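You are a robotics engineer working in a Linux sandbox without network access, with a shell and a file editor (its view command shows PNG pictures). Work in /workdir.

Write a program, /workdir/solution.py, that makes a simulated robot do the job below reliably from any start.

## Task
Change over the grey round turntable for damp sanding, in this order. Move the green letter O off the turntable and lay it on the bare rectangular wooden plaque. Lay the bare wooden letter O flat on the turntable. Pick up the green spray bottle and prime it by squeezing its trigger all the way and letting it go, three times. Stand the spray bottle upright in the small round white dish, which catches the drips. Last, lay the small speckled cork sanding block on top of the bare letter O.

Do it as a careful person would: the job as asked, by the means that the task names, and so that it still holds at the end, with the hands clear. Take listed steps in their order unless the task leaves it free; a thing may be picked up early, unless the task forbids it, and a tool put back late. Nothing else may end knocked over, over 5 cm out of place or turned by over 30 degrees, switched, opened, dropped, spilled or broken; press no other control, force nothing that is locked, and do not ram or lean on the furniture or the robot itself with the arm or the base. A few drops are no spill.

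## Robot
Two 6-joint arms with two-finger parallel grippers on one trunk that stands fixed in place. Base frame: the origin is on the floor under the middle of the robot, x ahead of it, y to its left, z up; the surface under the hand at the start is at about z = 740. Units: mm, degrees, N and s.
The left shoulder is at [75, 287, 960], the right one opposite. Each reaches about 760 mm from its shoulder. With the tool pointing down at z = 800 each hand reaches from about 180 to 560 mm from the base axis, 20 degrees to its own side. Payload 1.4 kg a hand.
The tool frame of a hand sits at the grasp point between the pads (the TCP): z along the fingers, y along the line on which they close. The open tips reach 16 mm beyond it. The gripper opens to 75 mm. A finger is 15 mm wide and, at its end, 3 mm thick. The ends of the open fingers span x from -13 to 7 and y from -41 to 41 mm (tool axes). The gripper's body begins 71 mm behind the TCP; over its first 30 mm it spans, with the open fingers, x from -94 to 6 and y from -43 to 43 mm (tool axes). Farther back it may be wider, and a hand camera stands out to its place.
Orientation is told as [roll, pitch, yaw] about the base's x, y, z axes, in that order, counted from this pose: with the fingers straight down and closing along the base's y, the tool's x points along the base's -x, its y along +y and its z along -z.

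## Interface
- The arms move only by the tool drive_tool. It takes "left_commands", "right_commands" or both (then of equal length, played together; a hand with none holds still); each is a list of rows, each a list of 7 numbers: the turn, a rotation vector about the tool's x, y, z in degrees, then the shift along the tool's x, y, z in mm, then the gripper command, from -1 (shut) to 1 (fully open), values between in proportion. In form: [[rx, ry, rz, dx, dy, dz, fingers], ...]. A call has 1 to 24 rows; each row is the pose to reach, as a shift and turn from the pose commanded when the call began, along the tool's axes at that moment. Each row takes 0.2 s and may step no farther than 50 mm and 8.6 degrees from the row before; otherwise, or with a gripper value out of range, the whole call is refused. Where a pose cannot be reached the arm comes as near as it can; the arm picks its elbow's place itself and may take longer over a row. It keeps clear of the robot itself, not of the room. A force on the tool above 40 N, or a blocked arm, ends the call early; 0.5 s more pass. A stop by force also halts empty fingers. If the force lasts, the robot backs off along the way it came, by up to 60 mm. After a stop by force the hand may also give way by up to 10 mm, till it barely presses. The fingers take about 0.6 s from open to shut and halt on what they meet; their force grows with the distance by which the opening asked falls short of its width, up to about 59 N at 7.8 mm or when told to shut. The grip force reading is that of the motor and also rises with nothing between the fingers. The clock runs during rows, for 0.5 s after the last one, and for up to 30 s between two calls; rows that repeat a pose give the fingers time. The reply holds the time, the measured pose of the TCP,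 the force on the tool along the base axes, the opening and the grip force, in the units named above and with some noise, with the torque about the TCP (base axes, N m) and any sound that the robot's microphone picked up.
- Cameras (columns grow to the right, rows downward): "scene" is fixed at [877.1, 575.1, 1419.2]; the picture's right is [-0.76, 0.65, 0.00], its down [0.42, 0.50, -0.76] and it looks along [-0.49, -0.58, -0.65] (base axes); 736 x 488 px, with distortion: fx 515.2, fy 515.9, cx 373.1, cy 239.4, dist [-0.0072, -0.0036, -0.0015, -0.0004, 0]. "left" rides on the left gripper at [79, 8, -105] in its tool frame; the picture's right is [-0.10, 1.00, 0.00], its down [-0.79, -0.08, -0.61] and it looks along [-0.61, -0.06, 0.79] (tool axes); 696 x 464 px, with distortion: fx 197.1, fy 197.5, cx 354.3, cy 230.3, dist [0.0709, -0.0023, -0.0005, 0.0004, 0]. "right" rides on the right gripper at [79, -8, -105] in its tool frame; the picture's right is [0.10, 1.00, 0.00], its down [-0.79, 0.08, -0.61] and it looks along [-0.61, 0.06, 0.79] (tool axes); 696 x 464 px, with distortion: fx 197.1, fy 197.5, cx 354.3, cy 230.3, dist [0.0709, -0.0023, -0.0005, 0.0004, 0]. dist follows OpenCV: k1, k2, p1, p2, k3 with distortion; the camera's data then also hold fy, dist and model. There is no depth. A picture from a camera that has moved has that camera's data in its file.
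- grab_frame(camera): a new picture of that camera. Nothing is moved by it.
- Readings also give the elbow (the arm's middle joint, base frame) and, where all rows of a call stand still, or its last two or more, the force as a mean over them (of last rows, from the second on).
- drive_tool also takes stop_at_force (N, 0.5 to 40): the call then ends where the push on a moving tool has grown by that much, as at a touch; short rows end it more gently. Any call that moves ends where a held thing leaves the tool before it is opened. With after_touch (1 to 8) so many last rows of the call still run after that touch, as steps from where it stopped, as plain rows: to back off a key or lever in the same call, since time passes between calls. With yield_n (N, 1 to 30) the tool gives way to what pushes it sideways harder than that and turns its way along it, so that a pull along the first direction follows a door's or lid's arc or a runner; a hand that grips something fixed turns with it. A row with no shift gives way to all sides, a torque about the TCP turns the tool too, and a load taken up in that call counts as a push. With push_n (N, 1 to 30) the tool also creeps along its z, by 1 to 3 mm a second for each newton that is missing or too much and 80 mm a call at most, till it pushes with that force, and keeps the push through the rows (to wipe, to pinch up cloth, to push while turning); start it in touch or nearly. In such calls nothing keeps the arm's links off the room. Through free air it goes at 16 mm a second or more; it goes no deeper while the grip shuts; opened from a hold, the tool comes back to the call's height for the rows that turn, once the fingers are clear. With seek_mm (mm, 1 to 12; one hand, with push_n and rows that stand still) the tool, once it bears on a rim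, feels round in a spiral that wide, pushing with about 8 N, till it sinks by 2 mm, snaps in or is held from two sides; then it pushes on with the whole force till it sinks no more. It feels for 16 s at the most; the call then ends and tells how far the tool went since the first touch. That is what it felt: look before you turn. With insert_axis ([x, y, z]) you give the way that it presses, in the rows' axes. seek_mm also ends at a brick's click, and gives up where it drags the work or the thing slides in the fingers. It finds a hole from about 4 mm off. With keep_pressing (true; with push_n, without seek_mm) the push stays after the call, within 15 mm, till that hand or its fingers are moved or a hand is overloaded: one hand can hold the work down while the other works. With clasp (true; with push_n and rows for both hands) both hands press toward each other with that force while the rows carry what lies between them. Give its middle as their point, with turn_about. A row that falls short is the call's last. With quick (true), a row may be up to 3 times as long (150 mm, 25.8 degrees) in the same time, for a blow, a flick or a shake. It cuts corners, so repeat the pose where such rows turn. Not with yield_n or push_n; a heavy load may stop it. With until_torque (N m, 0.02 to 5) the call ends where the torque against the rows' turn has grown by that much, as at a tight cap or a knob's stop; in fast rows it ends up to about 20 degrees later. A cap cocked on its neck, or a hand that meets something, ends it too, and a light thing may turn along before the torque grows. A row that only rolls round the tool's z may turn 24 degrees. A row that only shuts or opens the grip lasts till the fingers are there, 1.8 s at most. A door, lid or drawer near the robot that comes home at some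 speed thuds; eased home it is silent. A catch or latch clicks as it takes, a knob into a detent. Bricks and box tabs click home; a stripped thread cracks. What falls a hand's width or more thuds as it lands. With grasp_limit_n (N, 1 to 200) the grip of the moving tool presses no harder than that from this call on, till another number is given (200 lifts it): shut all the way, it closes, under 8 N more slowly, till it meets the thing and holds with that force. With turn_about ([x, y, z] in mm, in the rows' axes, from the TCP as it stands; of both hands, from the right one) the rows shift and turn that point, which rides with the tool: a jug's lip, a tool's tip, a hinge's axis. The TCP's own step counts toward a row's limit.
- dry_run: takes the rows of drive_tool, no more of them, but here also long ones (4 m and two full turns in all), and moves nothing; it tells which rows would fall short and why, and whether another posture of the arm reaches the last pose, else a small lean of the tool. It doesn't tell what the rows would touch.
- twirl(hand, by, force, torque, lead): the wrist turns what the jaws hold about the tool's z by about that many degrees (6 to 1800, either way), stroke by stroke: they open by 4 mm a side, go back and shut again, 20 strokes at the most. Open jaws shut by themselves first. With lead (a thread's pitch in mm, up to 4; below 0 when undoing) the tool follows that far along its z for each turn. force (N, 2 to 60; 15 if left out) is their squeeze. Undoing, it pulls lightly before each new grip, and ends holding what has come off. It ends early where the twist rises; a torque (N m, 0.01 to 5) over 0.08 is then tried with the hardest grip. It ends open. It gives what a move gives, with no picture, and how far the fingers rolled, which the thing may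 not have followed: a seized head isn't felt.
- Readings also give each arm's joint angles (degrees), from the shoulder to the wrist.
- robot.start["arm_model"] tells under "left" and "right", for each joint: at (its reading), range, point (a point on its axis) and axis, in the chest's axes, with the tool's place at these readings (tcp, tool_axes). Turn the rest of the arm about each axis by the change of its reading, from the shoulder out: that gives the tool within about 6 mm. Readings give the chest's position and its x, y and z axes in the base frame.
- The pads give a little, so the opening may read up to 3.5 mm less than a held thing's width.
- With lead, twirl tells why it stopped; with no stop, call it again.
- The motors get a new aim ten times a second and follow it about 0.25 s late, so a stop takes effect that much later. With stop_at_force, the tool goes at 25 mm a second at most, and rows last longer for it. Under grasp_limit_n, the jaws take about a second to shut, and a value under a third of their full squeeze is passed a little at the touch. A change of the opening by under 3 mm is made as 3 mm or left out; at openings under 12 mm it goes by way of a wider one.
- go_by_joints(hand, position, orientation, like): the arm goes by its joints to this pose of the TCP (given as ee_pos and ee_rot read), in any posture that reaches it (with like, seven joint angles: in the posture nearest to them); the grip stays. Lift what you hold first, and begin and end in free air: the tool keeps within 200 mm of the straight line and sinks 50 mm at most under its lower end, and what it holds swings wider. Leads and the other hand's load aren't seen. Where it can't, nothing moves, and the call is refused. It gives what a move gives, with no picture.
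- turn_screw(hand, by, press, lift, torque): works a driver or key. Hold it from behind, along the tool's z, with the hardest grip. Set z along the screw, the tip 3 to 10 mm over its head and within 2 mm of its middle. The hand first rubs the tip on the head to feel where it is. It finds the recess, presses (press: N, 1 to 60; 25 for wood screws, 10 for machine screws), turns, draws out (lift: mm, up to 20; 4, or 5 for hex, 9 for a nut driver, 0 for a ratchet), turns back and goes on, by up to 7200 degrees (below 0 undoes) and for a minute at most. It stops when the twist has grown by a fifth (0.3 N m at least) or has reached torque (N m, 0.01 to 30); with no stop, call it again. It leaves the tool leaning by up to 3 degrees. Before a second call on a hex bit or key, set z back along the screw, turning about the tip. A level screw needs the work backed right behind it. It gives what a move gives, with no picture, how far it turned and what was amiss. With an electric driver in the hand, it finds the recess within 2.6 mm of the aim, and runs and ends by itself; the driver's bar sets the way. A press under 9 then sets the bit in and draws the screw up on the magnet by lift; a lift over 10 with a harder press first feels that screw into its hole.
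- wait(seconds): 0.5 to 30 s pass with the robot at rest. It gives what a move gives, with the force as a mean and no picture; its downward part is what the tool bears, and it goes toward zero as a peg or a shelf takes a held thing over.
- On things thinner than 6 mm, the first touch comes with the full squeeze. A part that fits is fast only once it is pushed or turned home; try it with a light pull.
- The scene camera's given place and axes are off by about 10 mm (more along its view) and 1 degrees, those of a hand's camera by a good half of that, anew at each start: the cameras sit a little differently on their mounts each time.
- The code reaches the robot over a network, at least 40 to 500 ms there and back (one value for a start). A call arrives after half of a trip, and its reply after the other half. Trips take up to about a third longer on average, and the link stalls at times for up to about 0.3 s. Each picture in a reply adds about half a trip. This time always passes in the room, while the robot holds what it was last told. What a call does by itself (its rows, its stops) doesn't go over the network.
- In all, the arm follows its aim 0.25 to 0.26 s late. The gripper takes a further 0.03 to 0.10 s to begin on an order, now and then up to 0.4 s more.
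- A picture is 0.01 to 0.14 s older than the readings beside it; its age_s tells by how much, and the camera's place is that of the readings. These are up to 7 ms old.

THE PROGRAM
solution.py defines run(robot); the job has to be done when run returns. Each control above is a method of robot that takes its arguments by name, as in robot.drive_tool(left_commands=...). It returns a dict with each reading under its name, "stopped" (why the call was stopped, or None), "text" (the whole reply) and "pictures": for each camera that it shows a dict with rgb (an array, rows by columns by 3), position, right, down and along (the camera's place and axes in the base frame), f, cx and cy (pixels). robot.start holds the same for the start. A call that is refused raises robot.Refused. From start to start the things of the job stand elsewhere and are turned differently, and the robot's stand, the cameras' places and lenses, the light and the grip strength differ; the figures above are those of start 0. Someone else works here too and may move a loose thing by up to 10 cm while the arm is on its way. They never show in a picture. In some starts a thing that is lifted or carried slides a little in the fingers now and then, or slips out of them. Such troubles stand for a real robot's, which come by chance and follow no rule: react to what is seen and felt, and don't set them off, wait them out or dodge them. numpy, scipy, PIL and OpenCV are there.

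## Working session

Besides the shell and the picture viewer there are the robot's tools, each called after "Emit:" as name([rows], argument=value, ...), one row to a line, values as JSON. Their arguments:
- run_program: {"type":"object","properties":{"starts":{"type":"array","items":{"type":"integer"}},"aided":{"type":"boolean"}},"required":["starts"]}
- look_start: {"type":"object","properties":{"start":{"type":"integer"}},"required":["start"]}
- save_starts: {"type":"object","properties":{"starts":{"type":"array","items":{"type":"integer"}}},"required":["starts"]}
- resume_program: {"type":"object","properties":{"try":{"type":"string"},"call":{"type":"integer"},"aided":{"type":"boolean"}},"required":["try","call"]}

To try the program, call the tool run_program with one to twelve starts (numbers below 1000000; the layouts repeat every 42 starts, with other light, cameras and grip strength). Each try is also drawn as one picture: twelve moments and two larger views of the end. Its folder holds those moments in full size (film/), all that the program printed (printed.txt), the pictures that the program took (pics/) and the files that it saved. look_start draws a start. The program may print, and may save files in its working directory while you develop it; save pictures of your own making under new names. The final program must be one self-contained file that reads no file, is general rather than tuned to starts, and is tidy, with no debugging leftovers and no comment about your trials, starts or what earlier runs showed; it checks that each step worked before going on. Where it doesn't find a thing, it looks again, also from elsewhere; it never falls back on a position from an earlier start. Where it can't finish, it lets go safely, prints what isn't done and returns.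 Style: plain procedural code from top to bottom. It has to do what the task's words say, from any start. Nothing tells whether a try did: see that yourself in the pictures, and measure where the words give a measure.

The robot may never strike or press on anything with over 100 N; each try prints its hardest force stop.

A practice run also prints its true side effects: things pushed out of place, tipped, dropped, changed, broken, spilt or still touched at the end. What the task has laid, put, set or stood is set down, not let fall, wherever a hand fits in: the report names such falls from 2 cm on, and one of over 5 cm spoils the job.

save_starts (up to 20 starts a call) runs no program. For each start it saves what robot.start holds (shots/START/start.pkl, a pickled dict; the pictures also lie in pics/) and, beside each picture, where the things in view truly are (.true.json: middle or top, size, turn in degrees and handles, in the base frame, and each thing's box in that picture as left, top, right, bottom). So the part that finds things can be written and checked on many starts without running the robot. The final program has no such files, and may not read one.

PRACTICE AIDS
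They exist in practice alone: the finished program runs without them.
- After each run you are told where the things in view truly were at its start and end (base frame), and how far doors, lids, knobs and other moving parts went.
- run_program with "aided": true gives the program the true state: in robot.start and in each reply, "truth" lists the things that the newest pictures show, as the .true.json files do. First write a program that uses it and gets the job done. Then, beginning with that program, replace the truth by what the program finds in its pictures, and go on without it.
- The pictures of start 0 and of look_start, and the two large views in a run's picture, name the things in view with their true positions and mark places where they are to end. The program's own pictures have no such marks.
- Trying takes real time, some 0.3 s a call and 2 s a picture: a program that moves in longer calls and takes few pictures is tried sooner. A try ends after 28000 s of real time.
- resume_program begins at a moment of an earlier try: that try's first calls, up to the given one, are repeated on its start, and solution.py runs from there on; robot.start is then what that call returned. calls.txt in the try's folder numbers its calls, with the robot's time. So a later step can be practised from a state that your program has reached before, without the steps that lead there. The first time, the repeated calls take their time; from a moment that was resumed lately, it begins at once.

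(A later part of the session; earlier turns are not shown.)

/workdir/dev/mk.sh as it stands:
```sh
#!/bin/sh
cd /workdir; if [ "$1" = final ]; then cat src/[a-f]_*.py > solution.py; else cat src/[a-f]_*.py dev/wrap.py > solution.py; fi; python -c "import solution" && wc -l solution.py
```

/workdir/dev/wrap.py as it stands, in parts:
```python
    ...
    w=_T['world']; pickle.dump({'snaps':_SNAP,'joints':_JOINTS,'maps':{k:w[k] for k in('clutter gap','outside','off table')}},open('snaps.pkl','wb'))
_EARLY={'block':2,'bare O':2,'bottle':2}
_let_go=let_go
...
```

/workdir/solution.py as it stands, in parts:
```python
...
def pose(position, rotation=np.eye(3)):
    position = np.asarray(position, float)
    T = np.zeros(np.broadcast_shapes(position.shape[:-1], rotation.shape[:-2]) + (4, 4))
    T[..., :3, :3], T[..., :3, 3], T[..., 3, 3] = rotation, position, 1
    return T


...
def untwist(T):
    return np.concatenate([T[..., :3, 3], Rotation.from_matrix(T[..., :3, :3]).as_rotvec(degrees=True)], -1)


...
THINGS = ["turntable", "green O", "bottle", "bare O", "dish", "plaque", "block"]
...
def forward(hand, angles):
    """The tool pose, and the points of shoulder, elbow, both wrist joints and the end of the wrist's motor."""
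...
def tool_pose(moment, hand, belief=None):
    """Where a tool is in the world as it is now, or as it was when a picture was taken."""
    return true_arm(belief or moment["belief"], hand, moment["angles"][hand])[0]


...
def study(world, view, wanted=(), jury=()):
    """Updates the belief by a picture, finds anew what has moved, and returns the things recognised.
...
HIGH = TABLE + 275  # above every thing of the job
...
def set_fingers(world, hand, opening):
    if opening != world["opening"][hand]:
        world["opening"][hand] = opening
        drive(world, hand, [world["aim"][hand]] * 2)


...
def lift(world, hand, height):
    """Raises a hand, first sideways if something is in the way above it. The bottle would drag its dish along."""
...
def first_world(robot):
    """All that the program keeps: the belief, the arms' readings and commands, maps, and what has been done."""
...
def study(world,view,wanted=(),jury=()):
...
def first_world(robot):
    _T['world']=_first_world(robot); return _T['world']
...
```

Emit:
run_program(starts=[7,20,33], aided=true)

```text
start 7: the program ran to its end; ended at 955 s after 518 calls; force stops 0; side effects: none; picture: runs/047_start7/film.png
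truly, at the start (base frame, mm): ring letter middle [575.0, -247.0, 813.0], turned 127.0 degrees; bare plaque middle [665.0, -76.0, 749.0], turned 141.0 degrees; bare oh letter middle [389.0, -372.0, 755.0], turned -51.0 degrees; banding wheel top top [601.0, -233.0, 798.0], turned -135.0 degrees; water mister middle [389.0, 81.0, 852.0], turned -132.0 degrees; small spray bottle trigger middle [409.0, 104.0, 920.0], turned to -0.0 degrees (shut 0.0, open 20.0); mixing dish middle [563.0, 130.0, 754.0], turned 158.0 degrees; sanding block middle [446.0, -114.0, 755.0], turned -124.0 degrees; stencilled tee letter middle [222.0, -436.0, 755.0], turned -135.0 degrees; banding wheel head middle [601.0, -233.0, 792.0], turned to -0.0 degrees (shut 0.0, open 360.0); banding wheel middle [601.0, -233.0, 762.0], turned -135.0 degrees; mosaic letter middle [135.0, -527.0, 755.0], turned -135.0 degrees
truly, at the end (base frame, mm): ring letter middle [658.0, -64.0, 773.0], turned 57.0 degrees; bare plaque middle [665.0, -76.0, 749.0], turned 141.0 degrees; bare oh letter middle [601.0, -234.0, 813.0], turned -109.0 degrees; banding wheel top top [601.0, -233.0, 798.0], turned -135.0 degrees; water mister middle [573.0, 136.0, 861.0], turned 176.0 degrees; small spray bottle trigger middle [604.0, 137.0, 929.0], turned to -0.0 degrees (shut 0.0, open 20.0); mixing dish middle [565.0, 132.0, 754.0], turned 159.0 degrees; sanding block middle [601.0, -234.0, 844.0], turned 162.0 degrees; stencilled tee letter middle [222.0, -436.0, 755.0], turned -135.0 degrees; jar lid middle [319.0, -695.0, 819.0], turned 160.0 degrees; mosaic letter middle [135.0, -527.0, 755.0], turned -135.0 degrees; sage paint jar middle [319.0, -695.0, 782.0], turned 160.0 degrees; tub lid middle [81.0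, -703.0, 789.0], turned 171.0 degrees; filler tub middle [81.0, -703.0, 765.0], turned 171.0 degrees; grey paintbrush middle [457.0, -603.0, 746.0], turned -57.0 degrees; black paintbrush middle [262.0, -860.0, 829.0], turned -174.0 degrees
truly, parts that move: small spray bottle trigger turns from 0 (shut) to 20 (open) degrees: -0 at the start, -0 to 20 on the way, -0 at the end; banding wheel head turns from 0 (shut) to 360 (open) degrees: -0 at the start, -2.3 to 0.7 on the way, -0 at the end
Trouble: the bare O met something before it was down
Trouble: the bare O met something before it was down
Trouble: the bottle met something before it was down
Trouble: the bottle met something before it was down
Trouble: the block met something before it was down
Trouble: the block met something before it was down
The turntable is changed over.

start 20: the program ran to its end; ended at 935 s after 515 calls; force stops 0; side effects: none; picture: runs/047_start20/film.png
truly, at the start (base frame, mm): ring letter middle [568.0, -155.0, 813.0], turned -130.0 degrees; bare plaque middle [692.0, -3.0, 749.0], turned -49.0 degrees; bare oh letter middle [382.0, -233.0, 755.0], turned -119.0 degrees; banding wheel top top [601.0, -163.0, 798.0], turned -135.0 degrees; water mister middle [468.0, 97.0, 852.0], turned 120.0 degrees; small spray bottle trigger middle [483.0, 71.0, 920.0], turned to -0.0 degrees (shut 0.0, open 20.0); mixing dish middle [576.0, 201.0, 754.0], turned -15.0 degrees; sanding block middle [298.0, -28.0, 755.0], turned -158.0 degrees; stencilled tee letter middle [222.0, -365.0, 755.0], turned -135.0 degrees; banding wheel head middle [601.0, -163.0, 792.0], turned to -0.0 degrees (shut 0.0, open 360.0); mosaic letter middle [135.0, -457.0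, 755.0], turned -135.0 degrees; banding wheel middle [601.0, -163.0, 762.0], turned -135.0 degrees
truly, at the end (base frame, mm): ring letter middle [695.0, 5.0, 773.0], turned -65.0 degrees; bare plaque middle [692.0, -2.0, 749.0], turned -49.0 degrees; bare oh letter middle [602.0, -164.0, 813.0], turned -21.0 degrees; banding wheel top top [601.0, -163.0, 798.0], turned -134.0 degrees; water mister middle [581.0, 197.0, 862.0], turned 152.0 degrees; small spray bottle trigger middle [608.0, 182.0, 929.0], turned to -0.0 degrees (shut 0.0, open 20.0); mixing dish middle [573.0, 201.0, 754.0], turned -13.0 degrees; sanding block middle [604.0, -164.0, 844.0], turned -110.0 degrees; jar lid middle [319.0, -624.0, 819.0], turned 160.0 degrees; sage paint jar middle [319.0, -624.0, 782.0], turned 160.0 degrees; mosaic letter middle [135.0, -457.0, 755.0], turned -135.0 degrees; stencilled tee letter middle [222.0, -365.0, 755.0], turned -135.0 degrees; tub lid middle [81.0, -632.0, 789.0], turned 171.0 degrees; filler tub middle [81.0, -632.0, 765.0], turned 171.0 degrees; black paintbrush middle [263.0, -789.0, 829.0], turned -174.0 degrees; grey paintbrush middle [457.0, -532.0, 746.0], turned -57.0 degrees
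truly, parts that move: small spray bottle trigger turns from 0 (shut) to 20 (open) degrees: -0 at the start, -0 to 20 on the way, -0 at the end; banding wheel head turns from 0 (shut) to 360 (open) degrees: -0 at the start, -0 to 2.6 on the way, 1 at the end
Trouble: the bare O met something before it was down
Trouble: the bare O met something before it was down
Trouble: the bottle met something before it was down
Trouble: the bottle met something before it was down
Trouble: the right hand did not come in line with the block
Trouble: the block met something before it was down
Trouble: the block met something before it was down
The turntable is changed over.

start 33: the program ran to its end; ended at 790 s after 483 calls; force stops 0; side effects: none; picture: runs/047_start33/film.png
truly, at the start (base frame, mm): ring letter middle [538.0, 332.0, 813.0], turned 43.0 degrees; bare plaque middle [510.0, 501.0, 749.0], turned -7.0 degrees; bare oh letter middle [368.0, 83.0, 755.0], turned 11.0 degrees; banding wheel top top [540.0, 310.0, 798.0], turned -90.0 degrees; water mister middle [202.0, 466.0, 852.0], turned 1.0 degrees; small spray bottle trigger middle [171.0, 465.0, 920.0], turned to -0.0 degrees (shut 0.0, open 20.0); mixing dish middle [286.0, 662.0, 754.0], turned 137.0 degrees; sanding block middle [328.0, 283.0, 755.0], turned -162.0 degrees; mosaic letter middle [418.0, -227.0, 755.0], turned -90.0 degrees; tub lid middle [504.0, -389.0, 789.0], turned -144.0 degrees; stencilled serif letter middle [313.0, -393.0, 755.0], turned -90.0 degrees; filler tub middle [504.0, -389.0, 765.0], turned -144.0 degrees; stencilled tee letter middle [415.0, -101.0, 755.0], turned -90.0 degrees; daisy letter middle [438.0, -526.0, 758.0], turned -90.0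 degrees; jar lid middle [667.0, -216.0, 819.0], turned -155.0 degrees; jar lid middle [628.0, -467.0, 805.0], turned -97.0 degrees
truly, at the end (base frame, mm): ring letter middle [509.0, 502.0, 773.0], turned 84.0 degrees; bare plaque middle [510.0, 501.0, 749.0], turned -6.0 degrees; bare oh letter middle [539.0, 310.0, 813.0], turned 90.0 degrees; water mister middle [275.0, 654.0, 862.0], turned 36.0 degrees; mixing dish middle [282.0, 660.0, 754.0], turned 140.0 degrees; sanding block middle [545.0, 311.0, 844.0], turned -179.0 degrees; stencilled serif letter middle [313.0, -393.0, 755.0], turned -90.0 degrees; daisy letter middle [438.0, -526.0, 758.0], turned -90.0 degrees; tub lid middle [504.0, -389.0, 789.0], turned -144.0 degrees; bare aitch letter middle [490.0, 635.0, 755.0], turned -93.0 degrees; filler tub middle [504.0, -389.0, 765.0], turned -144.0 degrees; flowered mug middle [511.0, -695.0, 791.0], turned -154.0 degrees; mosaic letter middle [418.0, -227.0, 755.0], turned -90.0 degrees; banding wheel head middle [540.0, 310.0, 792.0], turned to 4.6 degrees (shut 0.0, open 360.0)
truly, parts that move: small spray bottle trigger turns from 0 (shut) to 20 (open) degrees: -0 at the start, -0 to 20 on the way, -0 at the end; banding wheel head turns from 0 (shut) to 360 (open) degrees: -0 at the start, -0 to 5.4 on the way, 4.6 at the end
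Trouble: the bare O met something before it was down
Trouble: the bare O met something before it was down
Trouble: the bottle met something before it was down
Trouble: the bottle met something before it was down
Trouble: the block met something before it was down
Trouble: the block met something before it was down
The turntable is changed over.
```

```bash
cd /workdir; python - <<'E'
s=open('dev/wrap.py').read()
s=s.replace("_EARLY={'block':2,'bare O':2,'bottle':2}","_EARLY={}")
open('dev/wrap.py','w').write(s)
E
dev/mk.sh; head -40 runs/045_start12/log.txt | cut -c1-200; head -12 runs/045_start12/calls.txt | cut -c1-600
```

```text
2005 solution.py
  0   0.0 look#0 scene tur gre bot bar dis? pla blo | tur gre bot bar pla blo |  (-19,-21,0) bar(7,-4,0) blo(1,-3,0) tur(-4,3,-0) bot(-14,0,-1 t4/1) 8.8s
  1  10.3       drive l 2 [245.6 311.8 876.1] w 20.1 f 0.1 [-0.5  0.2  0.3]  
  2  11.2       drive l 9 [245.6 311.8 876.1] w 20.1 f 0.0 [ 0.6  0.1 -0.8]  
  2  11.2 < lift ['left']  0.0s
  3  12.1 < route ['left'] n 22 gap 23 0.2s
  4  13.2       drive l 24 [245.2 311.9 875.8] w 20.1 f 0.1 [-0.8  0.5 -1.3]  
  5  14.1       drive l 2 [245.2 311.9 875.9] w 20.1 f 0.1 [-1.3 -0.3 -1. ]  
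  6  15.0 < route ['left'] n 22 gap 26 0.2s
  7  16.1       drive l 24 [245.3 311.9 876. ] w 20.1 f 0.1 [-0.8 -0.2 -0.3]  
  8  17.2       drive l 2 [250.1 320.9 885.9] w 20.1 f 0.0 [-0.3  0.2 -4.4]  
  9  18.1 < route ['left'] n 21 gap 19 0.2s
 10  19.2       drive l 24 [251.3 319.1 886.4] w 20.1 f 0.1 [-2.   1.3 -1.8]  
 10  19.2 !! travel RuntimeError('the left hand did not arrive')
 10  19.2 !! calibrate RuntimeError('the left hand did not arrive')
 11  20.1       drive l 19 [240.5 323.6 888.7] w 20.1 f 0.2 [ 1.1 -2.6  2.2]  
 11  20.1 < lift ['left']  0.0s
 12  21.0       drive r 9 [ 246.2 -311.   877.6] w 75.0 f 0.0 [-0.4 -0.5 -0.5]  
 12  21.0 < lift ['right']  0.0s
 12  21.0 < get_clear []  0.0s
 12  21.0 look#1 scene tur gre bot bar dis? pla blo | tur gre bot bar pla blo |  (-21,-22,0) bar(7,-5,0) blo(1,-3,0) tur(-3,3,-0) bot(-14,-0,-1 t4/1) 2.5s
 13  24.5       drive l 11 [224.8 332.4 877.2] w 20.1 f 0.0 [-1.5 -3.   1. ]  
 13  24.5 < lift ['left']  0.0s
 14  25.4 < route ['left'] n 23 gap 4 0.2s
 15  26.6       drive l 24 [238.6 325.4 889.2] w 20.1 f 0.0 [-3.3  2.1 -1.9]  
 16  27.6       drive l 2 [262.9 335.9 885.4] w 20.1 f 0.0 [-0.6 -2.2  2.7]  
 17  28.6 < route ['left'] n 21 gap 13 0.2s
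 18  34.3       drive l 24 [ 507.2  337.3 1143.2] w 20.1 f 0.0 [-0.2 -0.7  2.4]  
 18  34.3 < travel ['left'] [ 508.3  339.2 1145. ] h5 t72 miss [-1.1 -1.9 -1.8] 0.5s
 19  35.8       drive l 2 [ 507.3  337.4 1143.3] w 74.4 f 0.1 [0.3 0.  0.9]  
 21  36.9 < calibrate ['left'] [ 2.4 10.8 -1.3 -0.4  0.1  0. ] [3.1 3.5] 0.6s
 22  38.8       drive r 2 [ 246.1 -310.9  877.5] w 19.8 f 0.0 [-0.2  0.  -0.1]  
 23  39.7       drive r 10 [ 245.1 -309.   876.8] w 19.8 f 0.2 [ 2.5 -2.9  0.2]  
 23  39.7 < lift ['right']  0.0s
 24  40.6 < route ['right'] n 22 gap 27 0.2s
 25  41.7       drive r 24 [ 244.1 -309.2  874.4] w 19.8 f 0.0 [-1.7 -0.2 -2.4]  
 26  42.7       drive r 1 [ 260.8 -316.9  893.9] w 19.8 f 0.1 [-2.9  4.4 -3.4]  
 27  43.6 < route ['right'] n 21 gap 26 0.0s
 28  49.1       drive r 24 [ 508.  -337.8 1142.5] w 19.8 f 0.2 [3.2 0.5 2.8]  
 28  49.1 < travel ['right'] [ 508.3 -339.2 1145. ] h-5 t72 miss [-0.3  1.4 -2.5] 0.3s
 29  50.6       drive r 2 [ 508.  -337.5 1141. ] w 75.0 f 0.0 [3.8 0.3 1.1]  
1 10.3 s drive_tool
2 11.2 s drive_tool
3 12.1 s go_by_joints
4 13.2 s drive_tool
5 14.1 s drive_tool
6 15.0 s go_by_joints
7 16.1 s drive_tool
8 17.2 s drive_tool
9 18.1 s go_by_joints
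10 19.2 s drive_tool
11 20.1 s drive_tool
12 21.0 s drive_tool
```

```bash
cd /workdir; cat src/a_geometry.py src/b_belief.py
```

```text
"""Changes the turntable over for damp sanding.

The shapes of the things are fitted to the edges in the pictures. One Kalman filter holds their
places together with the errors of the cameras and of the arms' readings. Every grasp, set-down and
path is chosen by reach and clearance, and every step is checked by touch and by sight.
Lengths are in mm, angles in degrees, poses are 4 x 4 matrices in the base frame.
"""
from itertools import product

import cv2
import numpy as np
from numpy.linalg import inv, norm
from scipy.spatial.transform import Rotation

TABLE = 740.0
SIDE = {"left": 1.0, "right": -1.0}
OTHER = {"left": "right", "right": "left"}
UP = np.array([0.0, 0.0, 1.0])
DOWN = np.diag([-1.0, 1.0, -1.0])


# ---------------------------------------------------------------- poses

def pose(position, rotation=np.eye(3)):
    position = np.asarray(position, float)
    T = np.zeros(np.broadcast_shapes(position.shape[:-1], rotation.shape[:-2]) + (4, 4))
    T[..., :3, :3], T[..., :3, 3], T[..., 3, 3] = rotation, position, 1
    return T


def turn(axes, angles):
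    return Rotation.from_euler(axes, angles, degrees=True).as_matrix()


def twist(x):
    """The pose of a shift and a rotation vector."""
    return pose(x[..., :3], Rotation.from_rotvec(x[..., 3:], degrees=True).as_matrix())


def untwist(T):
    return np.concatenate([T[..., :3, 3], Rotation.from_matrix(T[..., :3, :3]).as_rotvec(degrees=True)], -1)


def apply(T, points):
    return points @ np.swapaxes(T[..., :3, :3], -1, -2) + T[..., None, :3, 3]


def apart(A, B):
    """Distance and angle between two poses."""
    x = untwist(inv(A) @ B)
    return norm(x[..., :3], axis=-1), norm(x[..., 3:], axis=-1)


def raised(T, height):
    return pose(height * UP) @ T


def pointing(position, heading, tilt, roll=0):
    """A tool pose whose fingers lean from straight down towards a heading."""
    return pose(position, turn("ZY", np.stack(np.broadcast_arrays(heading, -tilt), -1)) @ DOWN @ turn("z", roll))


def level(T, height):
    """A pose stood upright at a height, with its heading kept."""
    return pose([*T[:2, 3], height], turn("z", np.degrees(np.arctan2(T[1, 0], T[0, 0]))))


def lean_of(T):
    return np.degrees(np.arccos(min(1, T[2, 2])))


def unit(vectors):
    return vectors / norm(vectors, axis=-1, keepdims=True)


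def ramp(value, zero, one):
    return np.clip((value - zero) / (one - zero), 0, 1)


# ---------------------------------------------------------------- shapes
# A shape is a list of parts. A part is a stack of rounded rectangles, each given as
# (z, x from, x to, y from, y to, corner radius), with a colour and perhaps a hole through it.

def slab(bottom, top, half_x, half_y, radius):
    return [(z, -half_x, half_x, -half_y, half_y, radius) for z in (bottom, top)]


def turned(profile, x=0):
    return [(z, x - r, x + r, -r, r, r) for z, r in profile]


def skin(rows, step):
    """Rings of points on the side of a stack, with their normals."""
    z = np.linspace(rows[0, 0], rows[-1, 0], max(2, int((rows[-1, 0] - rows[0, 0]) / step) + 1))
    x0, x1, y0, y1, r = (np.interp(z, rows[:, 0], rows[:, k])[:, None] for k in range(1, 6))
    half = (x1 - x0) / 2 - r, (y1 - y0) / 2 - r
    corners = np.array([(1, 1), (-1, 1), (-1, -1), (1, -1), (1, 1)])
    ring = []
    for k in range(4):
        ring += [(*corners[k], k + t) for t in np.linspace(0, 1, 2 + int(1.57 * r.max() / step))]
        ring += [(*(corners[k] * (1 - t) + corners[k + 1] * t), k + 1)
                 for t in np.linspace(0, 1, 1 + int(2 * half[k % 2].max() / step))[1:-1]]
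    u, v, quarter = np.array(ring).T
    cos, sin = np.cos(quarter * np.pi / 2), np.sin(quarter * np.pi / 2)
    x, y = (x0 + x1) / 2 + u * half[0] + r * cos, (y0 + y1) / 2 + v * half[1] + r * sin
    normals = np.stack(np.broadcast_arrays(cos, sin, -np.gradient(x * cos + y * sin, z, axis=0)), -1)
    return np.stack(np.broadcast_arrays(x, y, z[:, None]), -1), unit(normals)


def part(rows, colour=None, hole=None, step=4):
    rows = np.array(rows, float)
    hole = None if hole is None else np.array(hole, float)
    skins = [skin(rows, step)] if colour else []
    if hole is not None:
        points, normals = skin(hole, step)
        skins.append((points, -normals))
    return {"rows": rows, "hole": hole, "colour": colour, "skins": skins,
            "low": rows[:, [1, 3, 0]].min(0), "high": rows[:, [2, 4, 0]].max(0)}


def side_distance(rows, points):
    x0, x1, y0, y1, r = (np.interp(points[..., 2], rows[:, 0], rows[:, k]) for k in range(1, 6))
    a = np.abs(points[..., 0] - (x0 + x1) / 2) - (x1 - x0) / 2 + r
    b = np.abs(points[..., 1] - (y0 + y1) / 2) - (y1 - y0) / 2 + r
    return corner_distance(a, b) - r


def corner_distance(a, b):
    return np.hypot(np.maximum(a, 0), np.maximum(b, 0)) + np.minimum(np.maximum(a, b), 0)


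def part_distance(piece, points):
    """How far points lie outside a part; negative inside it."""
    side = side_distance(piece["rows"], points)
    if piece["hole"] is not None:
        side = np.maximum(side, -side_distance(piece["hole"], points))
    return corner_distance(side, np.maximum(piece["low"][2] - points[..., 2], points[..., 2] - piece["high"][2]))


def distance(solids, points, most=60.0):
    """The distance of points from the nearest of some (shape, pose) pairs, up to a limit."""
    flat = points.reshape(-1, 3)
    x, y, z = np.ascontiguousarray(flat.T)
    nearest = np.full(len(flat), most)
    for shape, T in solids:
        for piece in SHAPES[shape]:
            middle = apply(T, (piece["low"] + piece["high"])[None] / 2)[0]
            half = np.abs(T[:3, :3]) @ (piece["high"] - piece["low"]) / 2 + most
            near = np.flatnonzero(np.abs(z - middle[2]) < half[2])
            near = near[np.abs(y[near] - middle[1]) < half[1]]
            near = near[np.abs(x[near] - middle[0]) < half[0]]
            local = (flat[near] - T[:3, 3]) @ T[:3, :3]
            nearest[near] = np.minimum(nearest[near], part_distance(piece, local))
    return nearest.reshape(points.shape[:-1])


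def hidden(solids, points, eye):
    """Which points cannot be seen from an eye."""
    blocked = np.zeros(len(points), bool)
    for shape, T in solids:
        start = (points - T[:3, 3]) @ T[:3, :3]
        ray = (eye - points) @ T[:3, :3] + 1e-6
        length = norm(ray, axis=1)
        for piece in SHAPES[shape]:
            a, b = (piece["low"] - start) / ray, (piece["high"] - start) / ray
            enter = np.maximum(np.minimum(a, b).max(1), 1.5 / length)
            leave = np.minimum(np.maximum(a, b).min(1), 1)
            k = np.flatnonzero((enter < leave) & ~blocked)
            t = np.linspace(enter[k], leave[k], 16)[1:-1, :, None]
            blocked[k] = part_distance(piece, start[k] + t * ray[k]).min(0) < -0.4
    return blocked


def cloud(shape, step):
    """Points spread over a shape's sides."""
    points = np.concatenate([skin(piece["rows"], step)[0].reshape(-1, 3) for piece in SHAPES[shape]])
    return points[np.unique(np.round(points / step * 1.5), axis=0, return_index=True)[1]]


def letter(colour):
    return [part(slab(0, 31, 55, 75, 45.5), colour, hole=slab(0, 31, 19, 39.5, 18))]


FINGER = [(z, x, 6, inner, outer, 0.1) for z, x, inner, outer in
          [(-63, -83, 4, 24), (-52, -70, 4, 24), (-43, -60, 3.8, 20), (-28, -44, 2.2, 13.7), (-14, -30, 1.1, 7.8),
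           (-2, -20.3, 0.5, 5.6), (8, -10.5, 0.1, 3.9), (14, 2.7, 0.1, 2.1)]]
MIRRORED = [(z, x0, x1, -y1, -y0, r) for z, x0, x1, y0, y1, r in FINGER]
SHAPES = {
    "turntable": [part(turned([(49, 110), (58, 110)]), "bright"), part(turned([(0, 76), (49, 76)]))],
    "green O": letter("mint"),
    "bottle": [
        part([(z, -a, a, -b, b, r) for z, a, b, r in
              [(0, 37, 22, 18), (5, 40.5, 25.5, 22), (74, 40.5, 25.5, 22), (82, 38.5, 24.5, 21), (100, 30, 21, 19),
               (130, 14.5, 13.5, 13.5), (138, 12.7, 12.7, 12.7), (161, 12.7, 12.7, 12.7)]], "green"),
        part(turned([(161, 15.7), (181, 15.7)]), "orange"),
        part(turned([(181, 10), (192, 10)]), "orange"),
        part([(181, 30, 39, -13, 13, 3), (191, 15, 38, -13, 13, 3), (193, -10, 37.5, -13, 13, 3),
              (203, -45, 35.5, -13, 13, 3), (212, -45, 33, -13, 13, 3), (221, -45, 25, -13, 13, 3),
              (224, -45, -20, -12, 12, 3)], "white"),
        part([(205, -58, -45, -8, 8, 1), (221, -58, -45, -8, 8, 1)], "orange"),
        part([(154, -45, -39, -5, 5, 1), (175, -47.3, -39.5, -5.5, 5.5, 1), (200, -40, -31, -5.5, 5.5, 1)], "orange")],
    "bare O": letter("tan"),
    "dish": [part(turned([(0, 34), (8, 40), (18, 43), (24, 50), (27, 52)]), "white")],
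    "plaque": [part(slab(0, 18, 85, 55, 18), "tan")],
    "block": [part([(z, -a, a, -b, b, 0.5) for z, a, b in [(0, 53, 30), (4, 55, 31), (25, 55, 31), (29, 53.5, 30)]],
                   "cork")],
    "finger": [part(FINGER[:3]), part(FINGER[2:], "dark", step=2)],
    "thumb": [part(MIRRORED[:3]), part(MIRRORED[2:], "dark", step=2)],
    "palm": [part([(z, -95, 6, -46, 46, 2) for z in (-102, -63)]), part(turned([(-200, 29), (-102, 29)], -44))],
    "camera": [part([(z, -20, 80, -8, 8, 2) for z in (-135, -119)]),
               part([(-141, 84, 88, -19, 19, 1), (-127, 73, 104, -19, 19, 1), (-110, 89, 93, -19, 19, 1)])],
    "upper arm": [part(turned([(-35, 40), (295, 40)]))],
    "forearm": [part(turned([(-30, 45), (280, 45)]))],
    "wrist": [part(turned([(-20, 45), (105, 45)]))],
    "motor": [part(turned([(20, 31), (85, 31)]))],
    "shoulder": [part(turned([(-100, 50), (0, 50)]))],
    "stand": [part([(z, -80, 160, -430, 430, 1) for z in (800, 860)]), part(turned([(860, 30), (1500, 30)], -20)),
              part(turned([(0, 70), (800, 70)]))],
}
THINGS = ["turntable", "green O", "bottle", "bare O", "dish", "plaque", "block"]
FINGERS = ["finger", "thumb"]
TOPS = {"turntable": 58, "green O": 31, "bare O": 31, "dish": 10, "plaque": 18, "block": 30}
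CARRIERS = {"green O": ["turntable", "plaque"], "bare O": ["turntable"], "bottle": ["dish"],
            "block": ["turntable", "bare O"]}  # what each thing can rest on, besides the table


# ---------------------------------------------------------------- the arms

UPPER_ARM, FOREARM, FOREARM_BEND = 264.0, np.hypot(60, 245), np.arctan2(60, 245)
JOINT_LOW = np.array([-148.0, -88, 16, -88, 2, -118])
JOINT_HIGH = np.array([173.0, 118, 175, 88, 178, 118])


def arm_axes(heading):
    """The level directions along and across an arm that is swung to a heading (radians)."""
    cos, sin = np.cos(heading), np.sin(heading)
    return np.stack([cos, sin, 0 * cos], -1), np.stack([-sin, cos, 0 * cos], -1)


def forward(hand, angles):
    """The tool pose, and the points of shoulder, elbow, both wrist joints and the end of the wrist's motor."""
    q = np.radians(np.moveaxis(angles, -1, 0))[..., None]
    side = SIDE[hand]
    along, across = arm_axes(-side * q[0, ..., 0])
    pitch = q[1] + q[2] + q[3]
    upper, fore, link, normal = (np.sin(a) * along + np.cos(a) * UP for a in
                                 (q[1], q[1] + q[2] - FOREARM_BEND, pitch, pitch + np.pi / 2))
    shoulder = [60, 300 * side, 960] + 20 * along
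    joints = np.cumsum([shoulder, UPPER_ARM * upper, FOREARM * fore, 74 * link, -85 * normal], 0)
    z = np.sin(q[4]) * link - side * np.cos(q[4]) * across
    x = np.cos(q[5]) * normal - side * np.sin(q[5]) * np.cross(z, normal)
    return pose(joints[3] + 166.3 * z + 44 * x, np.stack([x, np.cross(z, x), z], -1)), np.moveaxis(joints, 0, -2)


def backward(hand, T):
    """The joint angles for a tool pose, and how many mm the arm could stretch farther."""
    side = SIDE[hand]
    x, z = T[..., :3, 0], T[..., :3, 2]
    wrist = T[..., :3, 3] - 166.3 * z - 44 * x - [60, 300 * side, 960]
    heading = np.arctan2(wrist[..., 1], wrist[..., 0])
    along, across = arm_axes(heading)
    pitch = (np.arctan2((z * along).sum(-1), z[..., 2]) + np.pi / 2) % (2 * np.pi) - np.pi / 2
    normal = np.cos(pitch)[..., None] * along - np.sin(pitch)[..., None] * UP
    yaw = np.arccos(np.clip(-side * (z * across).sum(-1), -1, 1))
    roll = np.arctan2(-side * (x * np.cross(z, normal)).sum(-1), (x * normal).sum(-1))
    out = np.hypot(wrist[..., 0], wrist[..., 1]) - 20 - 74 * np.sin(pitch)
    high = wrist[..., 2] - 74 * np.cos(pitch)
    span = np.hypot(out, high)
    bend = np.arccos(np.clip((span ** 2 - UPPER_ARM ** 2 - FOREARM ** 2) / (2 * UPPER_ARM * FOREARM), -1, 1))
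    shoulder = np.arctan2(out, high) - np.arctan2(FOREARM * np.sin(bend), UPPER_ARM + FOREARM * np.cos(bend))
    elbow = bend + FOREARM_BEND
    angles = np.stack([-side * heading, shoulder, elbow, pitch - shoulder - elbow, yaw, roll], -1)
    return np.degrees(angles), UPPER_ARM + FOREARM - span


# ---------------------------------------------------------------- what is believed
# The filter's state: the twist of the scene camera; for each arm the offsets of its six joints,
# the shift of its base and the twist of its camera; and a twist for each thing.

SLOT = {"scene": slice(0, 6), "left": slice(6, 21), "right": slice(21, 36)}
SLOT.update({name: slice(36 + 6 * k, 42 + 6 * k) for k, name in enumerate(THINGS)})
STATES = 36 + 6 * len(THINGS)
SCENE_DOUBT = [8, 8, 15, 0.9, 0.9, 0.9]
ARM_DOUBT = [0.4, 0.4, 0.7, 3.5, 1.2, 2, 6, 4, 3, 4, 4, 6, 0.5, 0.5, 0.5]
ARM_DRIFT = [0.07, 0.07, 0.07, 0.17, 0.15, 0.17, 0.6, 0.6, 0.6, 0, 0, 0, 0, 0, 0]
RESTING = [10, 10, 0.5, 0.3, 0.3, 8]
LEANING = [5, 5, 1, 4, 4, 8]
REST_DRIFT = [0.4, 0.4, 0, 0, 0, 0.3]
GRIPPED = [5, 2, 5, 3, 5, 3]
GRIP_DRIFT = [1, 0.3, 1, 0.5, 1.5, 0.5]


def first_belief():
    """Nothing found yet. A wrist that reads wrongly in pitch still has its fingertips near their reading."""
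    spread = np.diag(np.r_[SCENE_DOUBT, ARM_DOUBT, ARM_DOUBT, np.ones(STATES - 36)])
    for hand in SIDE:
        first = SLOT[hand].start
        spread[first + 6, first + 3] = 240 * np.radians(ARM_DOUBT[3])
    return {"error": np.zeros(STATES), "cov": spread @ spread.T, "place": {}, "holder": {}}


def with_thing(belief, name, place, doubt, holder=None):
    """The belief with a thing put anew: on its own, or in the tool frame of the hand that holds it."""
    cov, slot = belief["cov"].copy(), SLOT[name]
    cov[slot], cov[:, slot] = 0, 0
    cov[slot, slot] = np.diag(np.square(doubt))
    return {"error": belief["error"], "cov": cov, "place": {**belief["place"], name: place},
            "holder": {**belief["holder"], name: holder}}


def doubt_at_rest(name, T):
    """How closely a guessed place holds. A bottle may lean, unless it stands on the table."""
    return LEANING if name == "bottle" and T[2, 3] > TABLE + 5 else RESTING


def without(belief, name):
    return {**belief, **{key: {k: v for k, v in belief[key].items() if k != name} for key in ("place", "holder")}}


def nudged(belief, step):
    """The belief moved by one step of the state, or by many side by side."""
    places = {}
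    for name, T in belief["place"].items():
        pivot = np.zeros(3) if belief["holder"][name] else T[:3, 3]
        places[name] = pose(pivot) @ twist(step[..., SLOT[name]]) @ pose(-pivot) @ T
    return {**belief, "error": belief["error"] + step, "place": places}


def true_arm(belief, hand, angles):
    """Where the tool and the joints truly are at these joint readings."""
    error = belief["error"][..., SLOT[hand]]
    T, joints = forward(hand, angles + error[..., :6])
    return pose(error[..., 6:9]) @ T, joints + error[..., None, 6:9]


def readings_for(belief, hand, T):
    """The joint readings that put the tool truly at a pose, and the margin to the arm's limits."""
    error = belief["error"][SLOT[hand]]
    angles, stretch = backward(hand, pose(-error[6:9]) @ T)
    angles = angles - error[:6]
    return angles, np.minimum(stretch / 1.5, np.minimum(angles - JOINT_LOW, JOINT_HIGH - angles).min(-1))


def tool_pose(moment, hand, belief=None):
    """Where a tool is in the world as it is now, or as it was when a picture was taken."""
    return true_arm(belief or moment["belief"], hand, moment["angles"][hand])[0]


def thing_pose(moment, name, belief=None):
    belief = belief or moment["belief"]
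    holder = belief["holder"][name]
    return tool_pose(moment, holder, belief) @ belief["place"][name] if holder else belief["place"][name]


def camera_pose(view, belief):
    camera = view["camera"]
    mount = twist(belief["error"][..., SLOT[camera]][..., -6:])
    if camera == "scene":
        return view["pose"] @ mount
    return tool_pose(view, camera, belief) @ view["mount"] @ mount


def held(world, hand):
    return next((name for name, holder in world["belief"]["holder"].items() if holder == hand), None)


def finger_solids(T, width):
    return [("finger", T @ pose([0, width / 2, 0])), ("thumb", T @ pose([0, -width / 2, 0]))]


def arm_solids(belief, hand, angles, width):
    """One arm as (shape, pose) pairs, its camera last."""
    T, joints = true_arm(belief, hand, angles)
    solids = [("shoulder", pose(joints[0]))]
    for shape, a, b in zip(("upper arm", "forearm", "wrist", "motor"), joints, joints[1:]):
        solids.append((shape, pose(a, Rotation.align_vectors(b - a, UP)[0].as_matrix())))
    return solids + finger_solids(T, width) + [("palm", T), ("camera", T)]


def all_solids(view, belief):
    """Everything known that can stand in a camera's way."""
    solids = [("stand", np.eye(4))] + [(name, thing_pose(view, name, belief)) for name in belief["place"]]
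    for hand in SIDE:
        arm = arm_solids(belief, hand, view["angles"][hand], view["width"][hand])
        solids += arm[:-1] if hand == view["camera"] else arm
    return solids


def lies_over(name, T, points):
    """Which points lie over the top of a thing in some pose."""
    return side_distance(SHAPES[name][0]["rows"][-1:], apply(inv(T), points)) < 0


def ground(belief, name, points):
    """The height at which a thing would rest with its middle over each point."""
    height = np.full(points.shape[:-1], TABLE)
    for other in CARRIERS.get(name, ()):
        if other in belief["place"] and not belief["holder"][other]:
            T = belief["place"][other]
            height = np.where(lies_over(other, T, points), np.maximum(height, T[2, 3] + TOPS[other]), height)
    return height
```

```bash
cd /workdir; cat src/[a-f]_*.py > solution.py; cat >> solution.py <<'E'

def run(robot):
    world = first_world(robot)
    class R:
        Refused=robot.Refused
        def __getattr__(s,k):
            def g(**kw):
                if k=='drive_tool':
                    d=robot.dry_run(**kw); print('DRY',d['text'][:400])
                    print('ROWS',np.round(list(kw.values())[0][:3],1).tolist())
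                r=getattr(robot,k)(**kw); print(k, r['stopped'], [l for l in r['text'].split('\n') if not l.startswith(('right_','chest','left_ft','left_fin','left_con'))]); return r
            return g
    world['robot']=R()
    study(world, world['views'][0], THINGS, world['views'])
    set_fingers(world,'left',20)
    lift(world,'left',HIGH-tool_pose(world,'left')[2,3])
    for k in range(3):
        T=forward('left',world['angles']['left'])[0]
        for d in ([30,0,0],[30,0,30],[0,0,30],[0,30,0],[15,0,30]):
            s=untwist(inv(world['aim']['left'])@pose(d)@T)
            print(d,robot.dry_run(left_commands=[[*s[3:],*s[:3],0]])['text'][:300])
        break
E

```

```text
(no output)
```

Emit:
run_program(starts=[12], aided=true)

```text
start 12: the program ran to its end; ended at 13 s after 9 calls; force stops 0; side effects: none; picture: runs/048_start12/film.png
truly, at the start (base frame, mm): ring letter middle [579.0, 363.0, 813.0], turned 22.0 degrees; bare plaque middle [560.0, 560.0, 749.0], turned 0.0 degrees; bare oh letter middle [399.0, 139.0, 755.0], turned 164.0 degrees; banding wheel top top [590.0, 360.0, 798.0], turned -90.0 degrees; water mister middle [266.0, 372.0, 853.0], turned -1.0 degrees; small spray bottle trigger middle [236.0, 378.0, 921.0], turned to -0.0 degrees (shut 0.0, open 20.0); mixing dish middle [379.0, 618.0, 754.0], turned 7.0 degrees; sanding block middle [396.0, 352.0, 755.0], turned -157.0 degrees; filler crumb middle [319.0, -298.0, 741.0], turned -90.0 degrees; stencilled serif letter middle [363.0, -343.0, 755.0], turned -90.0 degrees; mosaic letter middle [468.0, -177.0, 755.0], turned -90.0 degrees; daisy letter middle [488.0, -476.0, 758.0], turned -90.0 degrees; tub lid middle [554.0, -339.0, 789.0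], turned -144.0 degrees; filler tub middle [554.0, -339.0, 765.0], turned -144.0 degrees; banding wheel head middle [590.0, 360.0, 792.0], turned to -0.0 degrees (shut 0.0, open 360.0); banding wheel middle [590.0, 360.0, 762.0], turned -90.0 degrees
truly, at the end (base frame, mm): ring letter middle [579.0, 363.0, 813.0], turned 22.0 degrees; bare plaque middle [560.0, 560.0, 749.0], turned 0.0 degrees; bare oh letter middle [399.0, 139.0, 755.0], turned 164.0 degrees; banding wheel top top [590.0, 360.0, 798.0], turned -90.0 degrees; water mister middle [265.0, 364.0, 852.0], turned -4.0 degrees; small spray bottle trigger middle [235.0, 366.0, 920.0], turned to -0.0 degrees (shut 0.0, open 20.0); mixing dish middle [379.0, 618.0, 754.0], turned 7.0 degrees; sanding block middle [396.0, 352.0, 755.0], turned -157.0 degrees; filler crumb middle [319.0, -298.0, 741.0], turned -90.0 degrees; stencilled serif letter middle [363.0, -343.0, 755.0], turned -90.0 degrees; mosaic letter middle [468.0, -177.0, 755.0], turned -90.0 degrees; daisy letter middle [488.0, -476.0, 758.0], turned -90.0 degrees; tub lid middle [554.0, -339.0, 789.0], turned -144.0 degrees; filler tub middle [554.0, -339.0, 765.0], turned -144.0 degrees; banding wheel head middle [590.0, 360.0, 792.0], turned to -0.0 degrees (shut 0.0, open 360.0); banding wheel middle [590.0, 360.0, 762.0], turned -90.0 degrees
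truly, parts that move: small spray bottle trigger turns from 0 (shut) to 20 (open) degrees: -0 at the start, -0 to -0 on the way, -0 at the end; banding wheel head turns from 0 (shut) to 360 (open) degrees: -0 at the start, -0 to -0 on the way, -0 at the end
DRY every row is in reach
ROWS [[0.0, -0.0, -0.0, 0.0, 0.0, 0.0, -0.5], [0.0, -0.0, -0.0, 0.0, 0.0, 0.0, -0.5]]
drive_tool None ['time_s: 11.3', 'left_ee_pos: [245.6, 311.8, 876.1]', 'left_ee_rot: [12.8, -38.1, -20.6]', 'left_mean force: [0.3, 0.01, -0.34]', 'left_width: 20.1', 'left_joint angles: [-0.3, -51.1, 0.0, 163.5, 27.7, 89.6, -16.2]', 'left_elbow: [-125.0, 298.9, 1126.0]', "left joints allow a turn about the tool's z of: [70.0, 0.0]"]
DRY left hand would fall short: row 1, 2, 3, 4, 5, 6, 7, 8, 9 (row 1: the arm would meet the robot's body; short by 11.0 mm and 0.0 degrees; another posture of the arm reaches the last pose)
ROWS [[-0.0, -0.1, 0.0, -6.6, 1.9, -7.7, -0.5], [-0.0, -0.1, 0.0, -9.1, 2.6, -10.8, -0.5], [-0.2, -0.3, -0.2, -25.7, -12.9, -3.5, -0.5]]
drive_tool None ['time_s: 12.4', 'left_ee_pos: [245.6, 311.8, 876.1]', 'left_ee_rot: [12.8, -38.1, -20.6]', 'left_width: 20.1', 'left_joint angles: [-0.3, -51.1, 0.0, 163.5, 27.7, 89.6, -16.2]', 'left_elbow: [-125.0, 298.9, 1126.0]', "left hand out of reach, approached as far as the arm can: row 1 (row 1: the arm would meet the robot's body; short by 10.0 mm and 0.0 degrees)", "left joints allow a turn about the tool's z of: [70.0, 0.0]"]
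[30, 0, 0] left hand would fall short: row 1 (row 1: the arm would meet the robot's body; short by 135.0 mm and 0.0 degrees; no clear posture reaches the last pose from here)
[30, 0, 30] left hand would fall short: row 1 (row 1: the arm would meet the robot's body; short by 105.0 mm and 0.0 degrees; no clear posture reaches the last pose from here)
[0, 0, 30] left hand would fall short: row 1 (row 1: the arm would meet the robot's body; short by 111.0 mm and 0.0 degrees; no clear posture reaches the last pose from here)
[0, 30, 0] left hand would fall short: row 1 (row 1: the arm would meet the robot's body; short by 148.0 mm and 0.0 degrees; no clear posture reaches the last pose from here; it does with the tool turned by [-22.0, 8.0, -19.0] degrees about the base axes)
[15, 0, 30] left hand would fall short: row 1 (row 1: the arm would meet the robot's body; short by 108.0 mm and 0.0 degrees; no clear posture reaches the last pose from here)
```

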